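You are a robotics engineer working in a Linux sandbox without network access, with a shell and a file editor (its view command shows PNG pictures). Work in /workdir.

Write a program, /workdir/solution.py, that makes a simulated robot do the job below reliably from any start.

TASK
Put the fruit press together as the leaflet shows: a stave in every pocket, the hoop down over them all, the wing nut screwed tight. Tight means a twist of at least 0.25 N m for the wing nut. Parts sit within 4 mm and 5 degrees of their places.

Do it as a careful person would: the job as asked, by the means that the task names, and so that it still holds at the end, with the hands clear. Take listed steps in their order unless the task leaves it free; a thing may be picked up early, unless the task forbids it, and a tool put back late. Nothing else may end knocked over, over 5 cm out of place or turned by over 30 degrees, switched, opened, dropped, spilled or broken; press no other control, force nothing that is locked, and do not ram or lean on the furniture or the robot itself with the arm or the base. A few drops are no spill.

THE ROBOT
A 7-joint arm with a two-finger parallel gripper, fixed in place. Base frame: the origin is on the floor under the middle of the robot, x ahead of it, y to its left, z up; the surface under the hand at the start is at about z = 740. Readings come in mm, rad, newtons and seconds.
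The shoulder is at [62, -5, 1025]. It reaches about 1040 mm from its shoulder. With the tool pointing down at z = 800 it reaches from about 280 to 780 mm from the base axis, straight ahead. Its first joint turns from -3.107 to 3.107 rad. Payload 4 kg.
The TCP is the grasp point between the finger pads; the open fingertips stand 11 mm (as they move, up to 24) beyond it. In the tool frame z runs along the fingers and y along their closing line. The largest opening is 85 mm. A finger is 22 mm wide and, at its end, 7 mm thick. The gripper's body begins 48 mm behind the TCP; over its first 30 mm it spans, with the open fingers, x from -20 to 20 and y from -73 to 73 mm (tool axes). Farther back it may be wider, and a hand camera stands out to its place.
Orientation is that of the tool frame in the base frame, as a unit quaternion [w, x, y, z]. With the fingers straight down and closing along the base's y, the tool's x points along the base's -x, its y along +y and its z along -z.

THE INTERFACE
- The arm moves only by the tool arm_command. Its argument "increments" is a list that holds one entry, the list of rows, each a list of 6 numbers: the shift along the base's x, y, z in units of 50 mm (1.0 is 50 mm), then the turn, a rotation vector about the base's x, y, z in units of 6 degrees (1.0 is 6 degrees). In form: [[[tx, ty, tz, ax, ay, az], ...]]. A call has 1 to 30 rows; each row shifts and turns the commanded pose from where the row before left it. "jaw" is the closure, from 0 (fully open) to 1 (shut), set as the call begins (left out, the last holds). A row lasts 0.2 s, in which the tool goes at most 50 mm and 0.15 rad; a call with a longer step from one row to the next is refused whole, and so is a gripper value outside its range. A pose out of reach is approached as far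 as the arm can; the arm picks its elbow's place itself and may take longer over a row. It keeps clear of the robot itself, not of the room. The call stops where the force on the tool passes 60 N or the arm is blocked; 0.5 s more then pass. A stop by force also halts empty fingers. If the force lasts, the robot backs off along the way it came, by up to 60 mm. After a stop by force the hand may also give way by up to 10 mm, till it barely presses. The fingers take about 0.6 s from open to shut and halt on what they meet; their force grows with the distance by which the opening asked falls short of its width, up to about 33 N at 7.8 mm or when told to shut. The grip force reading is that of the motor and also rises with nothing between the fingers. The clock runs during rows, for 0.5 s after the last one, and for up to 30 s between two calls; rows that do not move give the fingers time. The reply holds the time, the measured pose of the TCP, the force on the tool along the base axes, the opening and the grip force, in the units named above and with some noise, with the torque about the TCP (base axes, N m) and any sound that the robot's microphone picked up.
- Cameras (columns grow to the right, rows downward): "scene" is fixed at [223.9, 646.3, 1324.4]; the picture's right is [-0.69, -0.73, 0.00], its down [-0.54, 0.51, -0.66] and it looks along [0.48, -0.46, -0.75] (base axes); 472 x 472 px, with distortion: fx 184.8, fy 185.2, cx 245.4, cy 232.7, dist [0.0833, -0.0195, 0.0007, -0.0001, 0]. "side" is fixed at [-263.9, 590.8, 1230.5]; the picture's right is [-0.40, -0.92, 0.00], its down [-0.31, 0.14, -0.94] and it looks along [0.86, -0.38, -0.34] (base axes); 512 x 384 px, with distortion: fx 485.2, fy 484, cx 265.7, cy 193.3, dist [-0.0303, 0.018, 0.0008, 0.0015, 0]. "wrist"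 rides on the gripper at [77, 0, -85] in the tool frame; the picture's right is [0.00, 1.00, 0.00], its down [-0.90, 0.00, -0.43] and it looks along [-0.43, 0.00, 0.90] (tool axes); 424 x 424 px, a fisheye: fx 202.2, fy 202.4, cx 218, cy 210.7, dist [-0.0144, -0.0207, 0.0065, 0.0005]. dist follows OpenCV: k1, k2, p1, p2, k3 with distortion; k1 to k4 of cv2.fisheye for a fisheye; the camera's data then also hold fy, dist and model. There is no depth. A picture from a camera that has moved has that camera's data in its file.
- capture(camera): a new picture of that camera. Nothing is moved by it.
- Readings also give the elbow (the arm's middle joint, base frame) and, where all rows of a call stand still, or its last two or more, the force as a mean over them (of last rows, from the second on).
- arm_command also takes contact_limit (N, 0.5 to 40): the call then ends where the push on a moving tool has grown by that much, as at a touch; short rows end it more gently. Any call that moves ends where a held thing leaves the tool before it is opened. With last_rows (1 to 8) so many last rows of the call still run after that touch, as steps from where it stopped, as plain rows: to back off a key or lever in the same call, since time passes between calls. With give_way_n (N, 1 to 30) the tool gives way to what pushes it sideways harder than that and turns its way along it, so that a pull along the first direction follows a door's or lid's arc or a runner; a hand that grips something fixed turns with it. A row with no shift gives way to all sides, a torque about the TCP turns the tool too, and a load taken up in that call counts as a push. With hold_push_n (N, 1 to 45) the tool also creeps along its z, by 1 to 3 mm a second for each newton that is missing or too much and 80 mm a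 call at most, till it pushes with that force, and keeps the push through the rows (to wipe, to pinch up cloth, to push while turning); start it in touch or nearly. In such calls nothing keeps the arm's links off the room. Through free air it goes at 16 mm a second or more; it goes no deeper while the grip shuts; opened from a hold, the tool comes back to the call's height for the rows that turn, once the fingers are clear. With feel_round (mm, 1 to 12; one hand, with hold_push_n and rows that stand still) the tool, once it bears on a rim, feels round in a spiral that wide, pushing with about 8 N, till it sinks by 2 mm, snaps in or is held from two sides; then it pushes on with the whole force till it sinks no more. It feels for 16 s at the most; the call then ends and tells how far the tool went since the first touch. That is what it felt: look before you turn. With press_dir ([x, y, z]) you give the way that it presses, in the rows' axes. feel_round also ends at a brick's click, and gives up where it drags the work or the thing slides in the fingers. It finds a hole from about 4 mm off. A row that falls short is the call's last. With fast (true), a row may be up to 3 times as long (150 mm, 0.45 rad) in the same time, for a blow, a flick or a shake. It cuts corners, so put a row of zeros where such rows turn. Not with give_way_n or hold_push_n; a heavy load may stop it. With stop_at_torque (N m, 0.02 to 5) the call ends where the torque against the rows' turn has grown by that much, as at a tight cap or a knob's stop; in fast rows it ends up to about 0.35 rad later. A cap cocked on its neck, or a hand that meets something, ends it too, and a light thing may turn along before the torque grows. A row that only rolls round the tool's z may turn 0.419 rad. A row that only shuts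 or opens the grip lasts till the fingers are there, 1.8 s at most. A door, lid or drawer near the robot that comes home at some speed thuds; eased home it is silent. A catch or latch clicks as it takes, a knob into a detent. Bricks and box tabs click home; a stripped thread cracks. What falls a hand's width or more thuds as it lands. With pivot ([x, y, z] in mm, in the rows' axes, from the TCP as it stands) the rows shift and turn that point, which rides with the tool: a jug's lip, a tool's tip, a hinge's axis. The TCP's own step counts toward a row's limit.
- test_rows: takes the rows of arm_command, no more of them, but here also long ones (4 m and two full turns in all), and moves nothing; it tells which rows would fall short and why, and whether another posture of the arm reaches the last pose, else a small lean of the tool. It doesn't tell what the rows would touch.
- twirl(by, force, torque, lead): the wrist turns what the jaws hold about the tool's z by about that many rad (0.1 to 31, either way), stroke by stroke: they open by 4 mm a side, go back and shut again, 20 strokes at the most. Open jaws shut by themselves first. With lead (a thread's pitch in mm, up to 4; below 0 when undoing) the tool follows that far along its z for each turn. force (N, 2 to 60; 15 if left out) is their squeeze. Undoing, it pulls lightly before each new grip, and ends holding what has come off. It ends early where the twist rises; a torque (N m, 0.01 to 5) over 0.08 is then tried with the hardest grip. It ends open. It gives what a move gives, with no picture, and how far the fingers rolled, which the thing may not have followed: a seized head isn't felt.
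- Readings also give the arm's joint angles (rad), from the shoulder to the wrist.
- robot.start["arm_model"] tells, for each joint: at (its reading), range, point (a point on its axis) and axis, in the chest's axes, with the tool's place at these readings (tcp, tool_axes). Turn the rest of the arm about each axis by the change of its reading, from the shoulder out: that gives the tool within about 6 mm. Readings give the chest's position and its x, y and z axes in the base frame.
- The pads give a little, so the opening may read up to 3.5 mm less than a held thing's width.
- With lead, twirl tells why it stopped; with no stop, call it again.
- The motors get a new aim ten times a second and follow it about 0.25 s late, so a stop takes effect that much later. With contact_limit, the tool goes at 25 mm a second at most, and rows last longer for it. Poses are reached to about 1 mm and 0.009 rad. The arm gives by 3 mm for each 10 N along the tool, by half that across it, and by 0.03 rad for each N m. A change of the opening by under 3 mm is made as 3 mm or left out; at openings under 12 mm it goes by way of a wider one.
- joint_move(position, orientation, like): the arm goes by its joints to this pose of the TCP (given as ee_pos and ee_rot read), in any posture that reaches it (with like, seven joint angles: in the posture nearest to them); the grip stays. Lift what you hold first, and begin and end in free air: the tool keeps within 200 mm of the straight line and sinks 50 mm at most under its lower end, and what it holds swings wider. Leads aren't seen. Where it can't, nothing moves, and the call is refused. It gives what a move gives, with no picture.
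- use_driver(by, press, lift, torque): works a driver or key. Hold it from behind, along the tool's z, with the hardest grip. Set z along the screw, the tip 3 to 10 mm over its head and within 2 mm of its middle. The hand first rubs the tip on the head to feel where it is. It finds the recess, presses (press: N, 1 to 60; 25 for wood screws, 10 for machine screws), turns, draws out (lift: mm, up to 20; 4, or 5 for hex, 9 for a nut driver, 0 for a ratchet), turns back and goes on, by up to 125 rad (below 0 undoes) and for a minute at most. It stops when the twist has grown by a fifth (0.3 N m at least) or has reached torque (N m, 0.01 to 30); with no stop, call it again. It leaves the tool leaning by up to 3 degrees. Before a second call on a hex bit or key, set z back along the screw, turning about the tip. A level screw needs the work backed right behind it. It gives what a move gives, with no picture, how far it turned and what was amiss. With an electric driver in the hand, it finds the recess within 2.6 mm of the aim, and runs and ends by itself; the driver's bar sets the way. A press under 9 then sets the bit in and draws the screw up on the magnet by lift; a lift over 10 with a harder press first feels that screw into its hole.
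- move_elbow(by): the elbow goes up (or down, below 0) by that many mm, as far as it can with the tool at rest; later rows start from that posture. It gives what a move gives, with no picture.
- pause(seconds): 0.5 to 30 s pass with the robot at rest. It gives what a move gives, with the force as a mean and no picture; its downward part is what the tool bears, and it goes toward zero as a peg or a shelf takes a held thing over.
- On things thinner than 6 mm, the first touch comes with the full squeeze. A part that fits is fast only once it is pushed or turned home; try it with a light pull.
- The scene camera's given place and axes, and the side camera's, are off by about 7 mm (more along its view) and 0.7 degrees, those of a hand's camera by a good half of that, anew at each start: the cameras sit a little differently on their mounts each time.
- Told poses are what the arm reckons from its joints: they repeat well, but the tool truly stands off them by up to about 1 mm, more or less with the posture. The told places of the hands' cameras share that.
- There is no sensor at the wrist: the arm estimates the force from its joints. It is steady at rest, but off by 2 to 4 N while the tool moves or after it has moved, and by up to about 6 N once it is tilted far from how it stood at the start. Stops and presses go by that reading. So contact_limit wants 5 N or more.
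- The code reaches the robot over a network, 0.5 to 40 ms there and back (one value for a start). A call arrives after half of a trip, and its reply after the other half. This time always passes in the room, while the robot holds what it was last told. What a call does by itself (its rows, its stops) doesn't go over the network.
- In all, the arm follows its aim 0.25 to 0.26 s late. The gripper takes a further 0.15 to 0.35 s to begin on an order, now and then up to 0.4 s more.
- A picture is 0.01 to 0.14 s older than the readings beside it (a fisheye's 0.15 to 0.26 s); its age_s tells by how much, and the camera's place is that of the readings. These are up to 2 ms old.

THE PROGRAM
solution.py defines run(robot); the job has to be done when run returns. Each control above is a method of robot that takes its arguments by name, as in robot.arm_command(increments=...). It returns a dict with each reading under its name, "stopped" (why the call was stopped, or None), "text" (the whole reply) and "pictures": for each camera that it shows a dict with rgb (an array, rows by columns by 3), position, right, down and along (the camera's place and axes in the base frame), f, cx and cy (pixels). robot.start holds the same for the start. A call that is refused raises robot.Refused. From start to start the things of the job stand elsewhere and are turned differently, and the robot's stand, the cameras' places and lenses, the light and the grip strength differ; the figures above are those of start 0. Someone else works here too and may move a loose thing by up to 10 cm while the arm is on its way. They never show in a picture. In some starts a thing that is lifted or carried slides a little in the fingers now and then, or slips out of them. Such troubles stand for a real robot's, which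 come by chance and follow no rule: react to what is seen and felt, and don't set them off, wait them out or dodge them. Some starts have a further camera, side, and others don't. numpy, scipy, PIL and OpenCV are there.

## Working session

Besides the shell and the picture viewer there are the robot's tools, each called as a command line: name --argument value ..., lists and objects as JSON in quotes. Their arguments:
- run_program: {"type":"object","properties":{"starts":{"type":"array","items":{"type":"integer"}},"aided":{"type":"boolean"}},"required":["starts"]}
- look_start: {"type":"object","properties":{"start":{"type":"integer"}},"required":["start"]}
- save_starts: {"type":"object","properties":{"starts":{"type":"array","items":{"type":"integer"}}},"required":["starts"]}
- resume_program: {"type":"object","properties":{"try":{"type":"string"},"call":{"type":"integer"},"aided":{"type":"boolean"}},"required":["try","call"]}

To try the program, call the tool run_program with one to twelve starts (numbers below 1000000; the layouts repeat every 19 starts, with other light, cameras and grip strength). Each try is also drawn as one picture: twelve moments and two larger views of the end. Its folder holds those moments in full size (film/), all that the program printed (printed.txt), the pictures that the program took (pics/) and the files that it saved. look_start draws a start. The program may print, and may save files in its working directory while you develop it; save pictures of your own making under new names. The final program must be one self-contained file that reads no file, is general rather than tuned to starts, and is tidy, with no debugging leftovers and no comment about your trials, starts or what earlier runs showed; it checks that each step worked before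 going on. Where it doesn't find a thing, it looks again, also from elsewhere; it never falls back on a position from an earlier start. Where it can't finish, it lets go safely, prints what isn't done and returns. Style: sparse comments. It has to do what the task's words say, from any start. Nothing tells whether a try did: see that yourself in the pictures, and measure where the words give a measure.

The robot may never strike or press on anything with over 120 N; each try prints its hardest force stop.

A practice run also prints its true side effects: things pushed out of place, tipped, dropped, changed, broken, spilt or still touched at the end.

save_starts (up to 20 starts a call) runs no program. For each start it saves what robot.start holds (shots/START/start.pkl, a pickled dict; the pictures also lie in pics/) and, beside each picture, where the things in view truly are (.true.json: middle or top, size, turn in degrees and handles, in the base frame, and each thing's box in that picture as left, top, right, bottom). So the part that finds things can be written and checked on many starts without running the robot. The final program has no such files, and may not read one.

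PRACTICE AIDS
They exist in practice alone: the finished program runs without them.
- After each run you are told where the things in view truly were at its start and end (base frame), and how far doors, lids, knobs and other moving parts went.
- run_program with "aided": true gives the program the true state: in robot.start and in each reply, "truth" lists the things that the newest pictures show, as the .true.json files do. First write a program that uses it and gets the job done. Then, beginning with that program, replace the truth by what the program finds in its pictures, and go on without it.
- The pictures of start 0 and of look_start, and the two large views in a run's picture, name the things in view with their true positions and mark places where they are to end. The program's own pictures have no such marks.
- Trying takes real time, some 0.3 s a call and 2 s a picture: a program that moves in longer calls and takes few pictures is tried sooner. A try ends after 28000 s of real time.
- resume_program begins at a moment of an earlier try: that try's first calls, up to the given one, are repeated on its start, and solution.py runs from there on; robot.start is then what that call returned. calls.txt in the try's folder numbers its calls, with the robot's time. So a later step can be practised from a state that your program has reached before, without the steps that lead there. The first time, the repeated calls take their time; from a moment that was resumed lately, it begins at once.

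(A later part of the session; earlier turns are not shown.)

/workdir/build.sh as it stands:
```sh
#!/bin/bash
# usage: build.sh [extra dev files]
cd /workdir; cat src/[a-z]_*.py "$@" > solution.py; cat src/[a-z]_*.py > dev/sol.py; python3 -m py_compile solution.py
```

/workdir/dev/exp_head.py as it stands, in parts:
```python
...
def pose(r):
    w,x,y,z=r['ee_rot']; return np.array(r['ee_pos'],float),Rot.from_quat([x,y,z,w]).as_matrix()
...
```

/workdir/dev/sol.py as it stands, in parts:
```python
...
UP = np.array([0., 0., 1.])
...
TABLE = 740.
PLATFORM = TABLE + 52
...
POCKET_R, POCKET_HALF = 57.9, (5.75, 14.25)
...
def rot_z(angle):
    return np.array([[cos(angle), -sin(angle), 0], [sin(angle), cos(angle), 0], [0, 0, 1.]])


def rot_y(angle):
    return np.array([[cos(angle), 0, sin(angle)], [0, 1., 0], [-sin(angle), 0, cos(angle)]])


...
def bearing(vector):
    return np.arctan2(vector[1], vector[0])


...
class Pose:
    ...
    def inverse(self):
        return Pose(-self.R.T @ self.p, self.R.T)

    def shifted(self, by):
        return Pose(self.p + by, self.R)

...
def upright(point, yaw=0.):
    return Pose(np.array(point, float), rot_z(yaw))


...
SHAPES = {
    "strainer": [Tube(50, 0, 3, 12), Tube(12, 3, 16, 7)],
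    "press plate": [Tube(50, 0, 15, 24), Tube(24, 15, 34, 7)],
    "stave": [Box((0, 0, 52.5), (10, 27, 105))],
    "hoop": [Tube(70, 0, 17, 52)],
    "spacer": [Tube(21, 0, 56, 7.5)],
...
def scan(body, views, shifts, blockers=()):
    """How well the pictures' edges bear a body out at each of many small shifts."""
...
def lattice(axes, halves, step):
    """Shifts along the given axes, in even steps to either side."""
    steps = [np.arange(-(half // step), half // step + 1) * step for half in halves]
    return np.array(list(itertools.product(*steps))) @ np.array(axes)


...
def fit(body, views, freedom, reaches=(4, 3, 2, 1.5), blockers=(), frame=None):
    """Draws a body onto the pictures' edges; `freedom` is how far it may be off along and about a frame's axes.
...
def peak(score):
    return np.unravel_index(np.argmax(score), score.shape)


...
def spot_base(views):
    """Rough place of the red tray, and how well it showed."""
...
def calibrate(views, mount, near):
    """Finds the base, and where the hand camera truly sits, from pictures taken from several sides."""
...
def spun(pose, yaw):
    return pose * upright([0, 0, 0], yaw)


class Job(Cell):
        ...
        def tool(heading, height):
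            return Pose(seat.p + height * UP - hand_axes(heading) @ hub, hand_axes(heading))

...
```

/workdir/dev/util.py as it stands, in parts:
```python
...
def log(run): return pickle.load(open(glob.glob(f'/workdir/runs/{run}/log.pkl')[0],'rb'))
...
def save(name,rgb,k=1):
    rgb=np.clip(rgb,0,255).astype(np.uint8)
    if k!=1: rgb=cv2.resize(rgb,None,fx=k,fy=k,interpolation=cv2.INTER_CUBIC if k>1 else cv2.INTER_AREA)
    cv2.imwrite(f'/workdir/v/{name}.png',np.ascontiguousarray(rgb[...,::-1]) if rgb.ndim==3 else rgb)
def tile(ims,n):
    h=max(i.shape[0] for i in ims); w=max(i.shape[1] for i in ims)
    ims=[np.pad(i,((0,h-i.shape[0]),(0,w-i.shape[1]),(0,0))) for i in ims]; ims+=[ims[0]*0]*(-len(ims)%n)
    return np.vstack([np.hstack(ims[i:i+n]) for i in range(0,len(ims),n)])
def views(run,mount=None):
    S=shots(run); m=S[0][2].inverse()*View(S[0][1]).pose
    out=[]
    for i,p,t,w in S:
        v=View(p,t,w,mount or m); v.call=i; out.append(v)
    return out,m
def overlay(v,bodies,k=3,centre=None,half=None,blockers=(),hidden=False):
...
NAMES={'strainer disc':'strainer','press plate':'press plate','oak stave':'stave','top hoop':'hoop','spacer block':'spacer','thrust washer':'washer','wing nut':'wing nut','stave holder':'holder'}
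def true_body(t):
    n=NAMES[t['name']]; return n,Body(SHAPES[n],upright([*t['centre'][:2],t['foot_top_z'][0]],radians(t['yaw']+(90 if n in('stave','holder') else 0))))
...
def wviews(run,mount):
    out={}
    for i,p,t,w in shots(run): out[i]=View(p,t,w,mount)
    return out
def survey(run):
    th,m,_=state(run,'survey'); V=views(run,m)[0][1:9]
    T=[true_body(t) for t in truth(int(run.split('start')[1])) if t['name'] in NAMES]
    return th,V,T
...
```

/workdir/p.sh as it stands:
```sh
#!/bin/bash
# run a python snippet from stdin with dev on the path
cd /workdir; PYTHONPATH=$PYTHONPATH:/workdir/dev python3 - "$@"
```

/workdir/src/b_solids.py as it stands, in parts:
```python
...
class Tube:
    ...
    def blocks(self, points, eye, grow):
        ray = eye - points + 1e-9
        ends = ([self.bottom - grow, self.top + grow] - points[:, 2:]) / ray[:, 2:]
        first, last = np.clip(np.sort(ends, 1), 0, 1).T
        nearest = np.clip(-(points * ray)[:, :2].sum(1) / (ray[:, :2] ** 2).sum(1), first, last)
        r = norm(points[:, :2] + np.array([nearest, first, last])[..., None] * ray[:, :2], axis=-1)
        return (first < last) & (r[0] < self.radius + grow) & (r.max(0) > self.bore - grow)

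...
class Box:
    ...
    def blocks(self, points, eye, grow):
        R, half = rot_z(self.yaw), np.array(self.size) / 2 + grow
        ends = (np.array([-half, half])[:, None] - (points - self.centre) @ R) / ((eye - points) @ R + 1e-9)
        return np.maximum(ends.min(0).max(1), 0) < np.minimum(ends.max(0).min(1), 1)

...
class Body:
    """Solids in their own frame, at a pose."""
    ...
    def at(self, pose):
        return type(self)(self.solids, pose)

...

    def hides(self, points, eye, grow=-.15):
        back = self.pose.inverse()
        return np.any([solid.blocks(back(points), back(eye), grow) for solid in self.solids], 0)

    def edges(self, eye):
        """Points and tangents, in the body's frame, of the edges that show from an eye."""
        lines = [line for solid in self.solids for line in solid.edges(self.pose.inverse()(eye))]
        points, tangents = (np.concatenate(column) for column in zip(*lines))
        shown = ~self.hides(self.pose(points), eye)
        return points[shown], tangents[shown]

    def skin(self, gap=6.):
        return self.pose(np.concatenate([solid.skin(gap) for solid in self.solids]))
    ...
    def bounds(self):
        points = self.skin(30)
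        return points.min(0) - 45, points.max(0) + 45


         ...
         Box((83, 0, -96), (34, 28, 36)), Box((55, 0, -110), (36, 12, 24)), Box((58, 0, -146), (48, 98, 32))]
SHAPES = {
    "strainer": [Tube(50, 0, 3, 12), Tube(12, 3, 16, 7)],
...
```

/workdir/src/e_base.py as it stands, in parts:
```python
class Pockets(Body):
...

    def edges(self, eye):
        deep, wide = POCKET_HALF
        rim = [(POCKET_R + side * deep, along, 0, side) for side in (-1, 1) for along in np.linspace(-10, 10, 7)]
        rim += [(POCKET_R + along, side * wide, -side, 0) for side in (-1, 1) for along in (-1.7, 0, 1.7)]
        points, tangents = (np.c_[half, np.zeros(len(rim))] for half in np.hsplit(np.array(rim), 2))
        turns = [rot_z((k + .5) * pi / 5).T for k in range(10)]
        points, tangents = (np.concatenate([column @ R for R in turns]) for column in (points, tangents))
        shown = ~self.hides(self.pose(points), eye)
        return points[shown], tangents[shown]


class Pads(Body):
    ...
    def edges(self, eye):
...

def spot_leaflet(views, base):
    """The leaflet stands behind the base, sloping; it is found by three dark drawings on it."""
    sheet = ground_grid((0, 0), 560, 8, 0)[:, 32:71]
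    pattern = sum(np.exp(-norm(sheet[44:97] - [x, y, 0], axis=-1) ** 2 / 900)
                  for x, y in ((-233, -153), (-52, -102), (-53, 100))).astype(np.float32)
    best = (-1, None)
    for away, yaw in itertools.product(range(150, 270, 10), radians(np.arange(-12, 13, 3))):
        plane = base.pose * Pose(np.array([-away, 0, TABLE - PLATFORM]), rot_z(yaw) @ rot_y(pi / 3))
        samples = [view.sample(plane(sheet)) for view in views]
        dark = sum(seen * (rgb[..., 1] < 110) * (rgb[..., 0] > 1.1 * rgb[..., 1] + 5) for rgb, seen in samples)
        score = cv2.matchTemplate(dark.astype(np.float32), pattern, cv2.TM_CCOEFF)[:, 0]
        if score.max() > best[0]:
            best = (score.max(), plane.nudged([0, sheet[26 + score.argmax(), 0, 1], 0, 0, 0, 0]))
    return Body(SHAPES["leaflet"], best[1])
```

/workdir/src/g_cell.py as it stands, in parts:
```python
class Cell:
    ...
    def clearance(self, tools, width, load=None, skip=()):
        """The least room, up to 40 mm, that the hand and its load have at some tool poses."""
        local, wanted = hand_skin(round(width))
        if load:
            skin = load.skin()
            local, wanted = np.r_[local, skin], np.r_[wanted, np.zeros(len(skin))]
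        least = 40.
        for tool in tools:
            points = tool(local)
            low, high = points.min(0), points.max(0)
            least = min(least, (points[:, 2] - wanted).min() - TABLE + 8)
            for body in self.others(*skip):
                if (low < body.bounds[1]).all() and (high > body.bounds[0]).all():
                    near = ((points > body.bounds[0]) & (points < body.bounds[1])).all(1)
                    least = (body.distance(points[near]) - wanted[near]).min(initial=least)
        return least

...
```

```bash
cd /workdir && cat > dev/ed.py <<'E'
def sub(path, old, new, count=1):
    s=open('/workdir/src/'+path).read(); assert old in s,(path,old); open('/workdir/src/'+path,'w').write(s.replace(old,new,count))
def span(path, a, b, new):
    s=open('/workdir/src/'+path).read(); i=s.index(a); j=s.index(b,i) if b else len(s); open('/workdir/src/'+path,'w').write(s[:i]+new+s[j:])
E
./p.sh <<'E'
from ed import *
B='b_solids.py'
span(B,'    def hides(','    def edges(self, eye):\n        """Points','''    def hides(self, points, eye, grow=-.15):
        low, high = self.bounds
        ray, middle = eye - points, (low + high) / 2 - points
        nearest = np.clip((middle * ray).sum(-1) / (ray * ray).sum(-1), 0, 1)
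        hidden = norm(middle - nearest[:, None] * ray, axis=-1) < norm(high - low) / 2 + 4
        if hidden.any():
            back = self.pose.inverse()
            near, eye = back(points[hidden]), back(eye)
            hidden[hidden] = np.any([solid.blocks(near, eye, grow) for solid in self.solids], 0)
        return hidden

''')
sub(B,'return points.min(0) - 45, points.max(0) + 45','return points.min(0), points.max(0)')
sub('g_cell.py','low, high = points.min(0), points.max(0)','low, high = points.min(0) - 45, points.max(0) + 45')
sub('g_cell.py','near = ((points > body.bounds[0]) & (points < body.bounds[1])).all(1)','near = ((points > body.bounds[0] - 45) & (points < body.bounds[1] + 45)).all(1)')
span('e_base.py','def spot_leaflet',None,'''def spot_leaflet(views, base):
    """The leaflet leans behind the base; it is found by its outline."""
    shifts = lattice(base.pose.R.T[:2], (70, 200), 3)
    foot = base.pose.p + base.pose.R @ [-200, -50, TABLE - PLATFORM]
    sheets = [Body(SHEET, Pose(foot, rot_z(base.pose.yaw + yaw) @ rot_y(pi / 3))) for yaw in np.arange(-.24, .25, .02)]
    which, where = peak(np.array([scan(sheet, views, shifts) for sheet in sheets]))
    sheet = sheets[which].at(sheets[which].pose.shifted(shifts[where]))
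    return fit(sheet, views, (4, 4, 0, 0, 0, 2), frame=upright(sheet.pose.p))


''')
sub(B,'SHAPES = {','SHEET = [Box((-148.5, 0, 0), (297, 420, .5))]\nSHAPES = {')
E
./build.sh; ./p.sh <<'E'
from util import *
import time
ims=[]
for s in (0,2,3,6,7,9):
    th,V,T=survey(f'013_start{s}'); base=th['base']; t0=time.time()
    b,sh=spot_leaflet(V[:4],base); d=base.pose.inverse()*b.pose; print(s,d.p,np.degrees(bearing(d.R[:,1])-pi/2).round(1),round(sh,2),(base.pose.inverse()*th['leaflet'].pose).p,round(time.time()-t0,1))
    ims+=[overlay(V[k],[b],1) for k in (1,6)]
save('t',tile(ims,4))
E
```

```text
0 [-175.2 -146.7  -52. ] 6.0 0.76 [-166.9  -143.14  -51.62] 5.1
2 [-209.1   -95.14  -52.  ] -1.7 0.68 [-189.53  -96.71  -51.69] 4.5
3 [-154.22 -125.77  -52.  ] -4.1 0.73 [-149.91 -120.46  -51.42] 4.8
6 [-167.95  -56.2   -52.  ] 5.6 0.77 [-153.62  -56.43  -51.81] 4.0
7 [-146.45   18.1   -52.  ] 3.5 0.4 [-151.21    8.    -51.84] 4.7
9 [-224.39  -37.8   -52.  ] 3.6 0.58 [-198.47  -33.12  -51.62] 4.7
```

View /workdir/v/t.png

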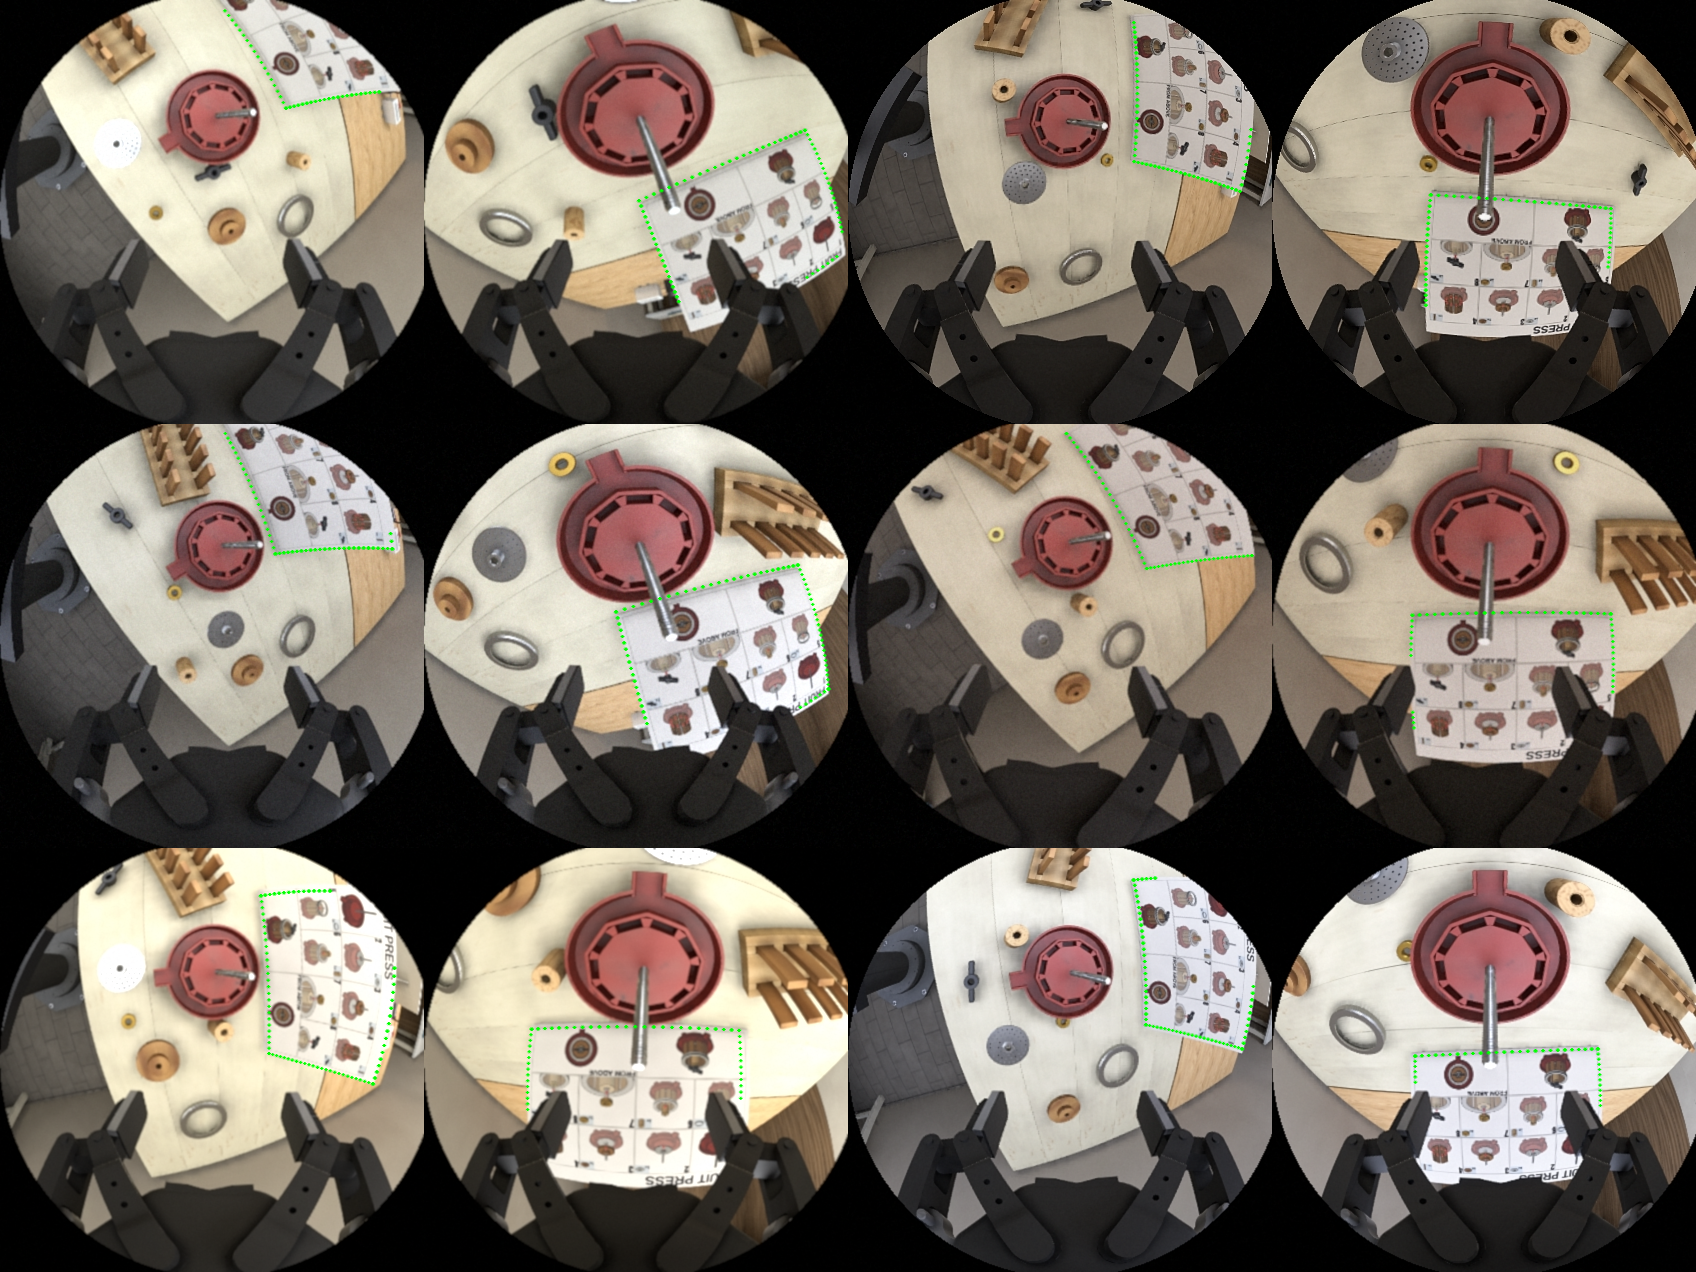

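```bash
cd /workdir && ./p.sh <<'E'
from util import *
for s in (0,1,2,3,4,5,6,7,8,9):
    th,V,T=survey(f'013_start{s}'); base=th['base']
    b,sh=spot_leaflet(V[:4],base); out=[]
    for L,W in ((297,420),(307,420),(307,430),(297,428),(317,420)):
        c,sh2=fit(Body([Box((-L/2,0,0),(L,W,.5))],b.pose),V,(9,9,9,2,2,2),(6,4,3,2,1.5)); out.append((round(float(sh2),2),L,W,(base.pose.inverse()*c.pose).p.round().tolist(),round(np.degrees(c.pose.tilt),1)))
    print(s,(base.pose.inverse()*b.pose).p,[o[0] for o in out],max(out))
E
cut -c1-170 runs/012_start1/notes.txt | grep -v 'force on the tool changed' | head -70
```

```text
0 [-175.2 -146.7  -52. ] [0.66, 0.71, 0.71, 0.75, 0.72] (0.75, 297, 428, [-186.0, -150.0, -54.0], np.float64(62.1))
1 [-199.31  -98.44  -52.  ] [0.85, 0.85, 0.8, 0.81, 0.85] (0.85, 317, 420, [-199.0, -100.0, -52.0], np.float64(61.9))
2 [-209.1   -95.14  -52.  ] [0.81, 0.82, 0.69, 0.78, 0.83] (0.83, 317, 420, [-200.0, -100.0, -40.0], np.float64(60.5))
3 [-154.22 -125.77  -52.  ] [0.81, 0.8, 0.77, 0.78, 0.8] (0.81, 297, 420, [-160.0, -125.0, -51.0], np.float64(61.4))
4 [-206.47  -69.05  -52.  ] [0.74, 0.75, 0.59, 0.72, 0.75] (0.75, 317, 420, [-197.0, -75.0, -39.0], np.float64(60.1))
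5 [-181.45  -37.82  -52.  ] [0.78, 0.79, 0.7, 0.69, 0.78] (0.79, 307, 420, [-176.0, -39.0, -45.0], np.float64(60.0))
6 [-167.95  -56.2   -52.  ] [0.76, 0.76, 0.71, 0.7, 0.77] (0.77, 317, 420, [-166.0, -57.0, -47.0], np.float64(60.1))
7 [-146.45   18.1   -52.  ] [0.6, 0.58, 0.56, 0.55, 0.6] (0.6, 317, 420, [-140.0, 11.0, -44.0], np.float64(58.5))
8 [-230.35  -99.42  -52.  ] [0.78, 0.82, 0.76, 0.77, 0.82] (0.82, 317, 420, [-218.0, -103.0, -38.0], np.float64(60.1))
9 [-224.39  -37.8   -52.  ] [0.7, 0.69, 0.73, 0.68, 0.7] (0.73, 307, 430, [-224.0, -36.0, -63.0], np.float64(63.6))
[21] base [636.74 240.43 791.41] -135.00670237686344 leaflet [-184.98  -94.82  -52.  ]
[21] {'base': [0.0, 0.0], 'leaflet': [-185.0, -95.0], 'strainer': [216.0, 138.0], 'press plate': [84.0, 327.0], 'spacer': [177.0, 26.0], 'washer': [-19.0, 164.0], 'hoop':
[25] strainer seen [-0.52 -1.6   0.  ] 0.72 lean 39.0
[34] strainer in hand [-0.73  1.55 -0.32] [-0.96 -0.39 -0.  ] 0.77 ('TRUE', [-0.3, -0.6, 0.2], 0) 23.9
[38] strainer seated [ 0.75 -0.11 -0.41] False [ 0.4 -1.   3.6]
[44] press plate seen [ 1.28 -1.    0.  ] 0.67 lean 39.0
[53] press plate in hand [0.17 0.16 0.15] [-0.45  0.15  0.  ] 0.64 ('TRUE', [-1.5, 0.7, 0.2], 0) 46.7
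[57] press plate seated [0.14 0.04 0.15] False [ 0.2 -0.6  3.1]
[64] stave 9 seen [ 0.86 -0.69  0.  ] 0.81 lean 0.0
[73] stave 9 in hand [ 0.21 -0.65  0.  ] [-1.23  0.5  -0.  ] 0.89 ('TRUE', [-0.2, 0.7, 0.6], 0) 9.9
[77] stave 9 seated [ 0.13 -0.12  0.01] False [ 1.7 -0.7  2. ]
[83] stave 4 seen [0.97 0.04 0.  ] 0.9 lean 0.0
[92] stave 4 in hand [ 0.12 -1.17 -0.  ] [ 0.28  0.61 -0.  ] 0.83 ('TRUE', [-0.7, 0.0, 1.0], 0) 9.9
[96] stave 4 seated [ 0.02 -1.06  0.12] False [-0.7 -1.1  0.9]
[102] stave 8 seen [ 0.4  -0.64  0.  ] 0.89 lean 0.0
[111] stave 8 in hand [-0.3 -0.7  0. ] [0.43 0.96 0.  ] 0.87 ('TRUE', [0.3, -0.1, 0.4], 0) 9.9
[115] stave 8 seated [ 0.05 -0.17  0.11] False [ 0.5 -1.1  1.6]
[121] stave 3 seen [ 0.36 -0.2   0.  ] 0.88 lean 0.0
[130] stave 3 in hand [-0.43  0.41  0.  ] [ 0.63  0.44 -0.  ] 0.69 ('TRUE', [-0.6, 0.6, 0.4], 0) 9.9
[134] stave 3 seated [ 0.    0.18 -0.1 ] False [-0.3  0.1  0.2]
[140] stave 7 seen [ 0.87 -0.03  0.  ] 0.91 lean 0.0
[149] stave 7 in hand [0.53 1.99 0.  ] [ 1.12  0.34 -0.  ] 0.75 ('TRUE', [-0.6, 1.0, 0.6], 0) 9.9
[154] stave 7 seated [ 0.96 -0.09  0.38] False [ 0.4 -0.3  0.9]
[160] stave 2 seen [ 0.95 -0.46  0.  ] 0.9 lean 0.0
[169] stave 2 in hand [ 1.03 -0.35 -0.  ] [-0.2  -0.81  0.  ] 0.7 ('TRUE', [0.2, 0.0, 0.4], 0) 9.9
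[173] stave 2 seated [-0.07 -0.36  0.2 ] False [ 0.6 -0.3  2.5]
[179] stave 6 seen [ 0.89 -0.65  0.  ] 0.91 lean 0.0
[188] stave 6 in hand [ 1.2  -1.55  0.  ] [-1.26 -1.3  -0.  ] 0.73 ('TRUE', [0.2, 0.6, 0.3], 0) 9.9
[190] stave 6 hop [0. 0. 0.] at [ 0.29  0.36 -1.32] False [0.6 0.7 0.2]
[193] stave 6 hop [2.2 0.  0. ] at [ 2.49  0.46 -1.02] False [ 0.6 -0.8 -0.6]
[196] stave 6 hop [1.1  1.91 0.  ] at [ 1.39  1.96 -1.12] False [ 0.8 -0.7 -0.1]
[199] stave 6 hop [-1.1   1.91  0.  ] at [-0.93  1.76 -0.02] False [-1.1  0.1 -0.3]
[202] stave 6 hop [-2.2  0.   0. ] at [-2.51  0.36  0.08] False [ 1.1 -0.5  0. ]
[207] stave 6 seated [-0.86 -2.25  0.08] True [-0.7 -0.8  6.4]
[213] stave 1 seen [ 0.55 -0.6   0.  ] 0.87 lean 0.0
[222] stave 1 in hand [-0.15 -0.21  0.  ] [0.62 0.7  0.  ] 0.84 ('TRUE', [-0.4, 1.1, 1.0], 1) 9.9
[226] stave 1 seated [ 0.49  0.   -0.1 ] False [ 0.  -0.4  0.9]
[232] stave 5 seen [1.26 0.03 0.  ] 0.83 lean 0.0
[241] stave 5 in hand [-0.13 -1.94  0.  ] [-0.86  0.86  0.  ] 0.69 ('TRUE', [-0.4, 0.0, 0.3], 1) 9.9
[244] stave 5 hop [0. 0. 0.] at [ 0.12  0.48 -1.21] False [ 1.3 -0.3  0.6]
[248] stave 5 hop [2.2 0.  0. ] at [ 2.12  0.18 -1.21] False [ 1.6  0.1 -0.1]
[252] stave 5 hop [1.1  1.91 0.  ] at [ 1.74  2.72 -1.21] False [ 1.4  0.1 -0.4]
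[256] stave 5 hop [-1.1   1.91  0.  ] at [-1.06  1.32 -1.21] False [0.7 0.3 1.8]
[260] stave 5 hop [-2.2  0.   0. ] at [-2.16  0.22 -1.21] False [0.4 0.3 1.4]
[266] stave 5 seated [-0.93 -1.72  0.29] False [1.  0.9 2. ]
[272] stave 0 seen [ 1.14 -0.53  0.  ] 0.8 lean 0.0
[281] stave 0 in hand [0.69 0.66 0.  ] [ 0.1  -1.02  0.  ] 0.78 ('TRUE', [-0.8, 0.7, 0.4], 0) 9.9
[285] stave 0 seated [ 0.99  0.08 -0.2 ] False [ 0.4 -0.2  0.6]
[292] hoop seen [ 0.82 -0.91  0.  ] 0.75 lean 50.0
[301] hoop in hand [-0.3   3.55  3.15] [ 7.45 -2.74 -0.  ] 0.45 ('TRUE', [4.4, -5.5, 0.9], 0) 17.5
[304] hoop seated [0.12 0.68 6.57] False [-0.3  1.8 -0.8]
[310] spacer seen [ 0.13 -0.88  0.  ] 0.76 lean 0.0
[315] stopped: stopped in row 2: the held thing left the tool; the commanded pose is now the measured one
[315] TROUBLE the arm stopped: stopped in row 2: the held thing left the tool; the commanded pose is now the measured one
[315] FAILED the arm stopped: stopped in row 2: the held thing left the tool; the commanded pose is now the measured one time: 489.3
ee_pos: [529.2, 96.2, 841.8]
ee_rot: [-0.001, 0.694, 0.72, -0.001]
ft_force: [-0.7, 0.5, -0.5]
moment: [0.06, 0.13, -0.09]
gripper_width: 5.3
gripper_force: 2.7
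joint angles: [0.187, 0.632, -0.019, 1.682, 0.014, 0.829, 1.396]
elbow: [305.0, 41.0, 1363.9]
joints allow a turn about the tool's z of: [5.411, -2.618]
chest position: [0.1, 0.0, 1024.7]
chest axes: [[1.0, 0.0, 0.0], [0.0, 1.0, 0.0], [0.0, 0.0, 1.0]]
stopped in row 2: the held thing left the tool; the commanded pose is now the measured one
[318] [{'name': 'oak stave', 'centre': [585.0, 214.0, 823.0], 'size': [27.0, 10.0, 105.0], 'yaw': -63.0, 'tilt': 1, 'foot_top_z': [770.0, 875.0]}, {'name': 'oak stave', '
```

```bash
cd /workdir && cat > dev/t3.py <<'E'
from util import *
run='012_start1'; L=log(run)
V,m0=views(run); near=spot_base(V[:1])[0]; base,m=calibrate(V[1:8],m0,near); W=wviews(run,m)
def tr(i):
    t=L[i][2]['truth']; return t['things'] if isinstance(t,dict) else t
H={'stave':52.5,'strainer':8,'press plate':17,'hoop':8.5,'spacer':28}
def tb(t):
    n,b=true_body(t); return n,b.at(upright(np.array(t['centre'])-H.get(n,0)*UP,b.pose.yaw))
for i,name in [(34,'strainer'),(53,'press plate')]+[(k,'stave') for k in (73,92,111,130,149,169,188,222,241,281)]+[(301,'hoop')]:
    v=W[i]; T=[tb(t) for t in tr(i) if t['name'] in NAMES]
    me=min((b for n,b in T if n==name),key=lambda b:norm(b.pose.p-v.tool.p+60*UP)); known=[b for n,b in T if b is not me]
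    out=[]
    for d in ([0,0,0],[5,0,0],[-5,0,4]):
        held=me.at(me.pose.shifted(v.tool.R@np.array(d,float)))
        shifts=lattice(v.tool.R.T[[0,2]],(10,10),1); sc=scan(held,[v],shifts,known)-.002*norm(shifts,axis=1)
        slid=held.at(held.pose.shifted(shifts[sc.argmax()]))
        seen,sh=fit(slid,[v],(2,.5,2,0,2,0),(2.5,1.5),known,v.tool)
        out+=[v.tool.R.T@(seen.pose.p-me.pose.p),round(float(np.degrees(seen.pose.tilt)),1),round(float(sh),2)]
    print(i,name,*out)
    # presence in pockets
    if name!='stave' or i in(130,188,281):
        j=min(k for k in W if k>i)
        res=[]
        for k in range(10):
            s=Body(SHAPES['stave'],spun(base.pose,(k+.5)*pi/5)*upright([POCKET_R,0,-22]))
            there=any(n=='stave' and norm(b.pose.p-s.pose.p)<6 for n,b in T)
            bl=[b for b in known+[base] if norm(b.pose.p-s.pose.p)>6]+[me]
            res.append((int(there),round(float(fit(s,[v],(.3,.3,0,1,1,0),(3,2,1.5),bl)[1]),2)))
        print('    ',res)
save('t',tile([overlay(W[i],[],2)[150:650,170:680] for i in (34,53,130,188,281,301)],3))
E
python3 dev/t3.py
```

```text
34 strainer [-1.1   0.38  1.12] 0.6 0.76 [-1.1   0.38  1.12] 0.6 0.76 [-1.1   0.38  1.12] 0.6 0.76
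     [(0, 0.15), (0, 0.13), (0, 0.22), (0, 0.12), (0, 0.16), (0, 0.15), (0, 0.39), (0, 0.2), (0, 0.21), (0, 0.25)]
53 press plate [-1.37 -0.43  0.86] 0.1 0.64 [-1.37 -0.43  0.86] 0.1 0.64 [-1.37 -0.43  0.86] 0.1 0.64
     [(0, 0.18), (0, 0.14), (0, 0.36), (0, 0.22), (0, 0.22), (0, 0.14), (0, 0.37), (0, 0.41), (0, 0.34), (0, 0.36)]
73 stave [-1.46 -0.05  0.82] 0.7 0.85 [-1.46 -0.05  0.82] 0.7 0.85 [-1.46 -0.05  0.82] 0.7 0.85
92 stave [-1.86  0.97  6.28] 1.7 0.84 [1.63 0.75 2.22] 1.6 0.77 [-1.86  0.97  6.28] 1.7 0.84
111 stave [-2.17 -0.45  5.49] 0.9 0.84 [-2.17 -0.45  5.49] 0.9 0.84 [-2.17 -0.45  5.49] 0.9 0.84
130 stave [-5.47  0.37  4.75] 0.8 0.81 [-5.47  0.37  4.75] 0.8 0.81 [-6.19  0.35  5.29] 1.0 0.81
     [(0, 0.0), (0, 0.0), (0, 0.0), (1, 0.7), (1, 0.69), (1, 0.73), (0, 0.32), (0, 0.24), (0, 0.24), (0, 0.0)]
149 stave [-6.96  0.75  9.57] 0.2 0.89 [-5.9   0.74  8.66] 0.0 0.9 [-8.56  0.65 10.69] 0.6 0.85
169 stave [-2.66  0.15  5.02] 0.5 0.8 [-2.14  0.13  4.32] 0.5 0.8 [-2.66  0.15  5.02] 0.5 0.8
188 stave [-8.41  0.05  9.35] 0.8 0.84 [-6.69  0.23  8.01] 0.4 0.87 [-7.46  0.08  8.75] 0.5 0.87
     [(0, 0.0), (1, 0.83), (1, 0.79), (1, 0.74), (1, 0.83), (1, 0.68), (1, 0.62), (0, 0.0), (0, 0.0), (0, 0.0)]
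222 stave [-2.9  -0.98  6.39] 1.1 0.9 [-2.9  -0.98  6.39] 1.1 0.9 [-2.9  -0.98  6.39] 1.1 0.9
241 stave [-4.16  0.41  6.67] 0.6 0.84 [-3.57  0.43  6.24] 0.7 0.82 [-7.19  0.32  8.87] 0.2 0.78
281 stave [-5.77 -0.12  7.56] 0.6 0.85 [-7.21 -0.14  5.46] 1.5 0.88 [-5.77 -0.12  7.56] 0.6 0.85
     [(1, 0.0), (1, 0.0), (1, 0.0), (1, 0.85), (1, 0.86), (1, 0.65), (1, 0.79), (1, 0.68), (1, 0.69), (0, 0.0)]
301 hoop [-1.6  -0.22  0.32] 0.0 0.83 [-0.13  0.96  2.96] 3.1 0.75 [-1.6  -0.22  0.32] 0.0 0.83
     [(1, 0.0), (1, 0.0), (1, 0.0), (1, 0.0), (1, 0.71), (1, 0.84), (1, 0.6), (1, 0.91), (1, 0.0), (1, 0.0)]
```

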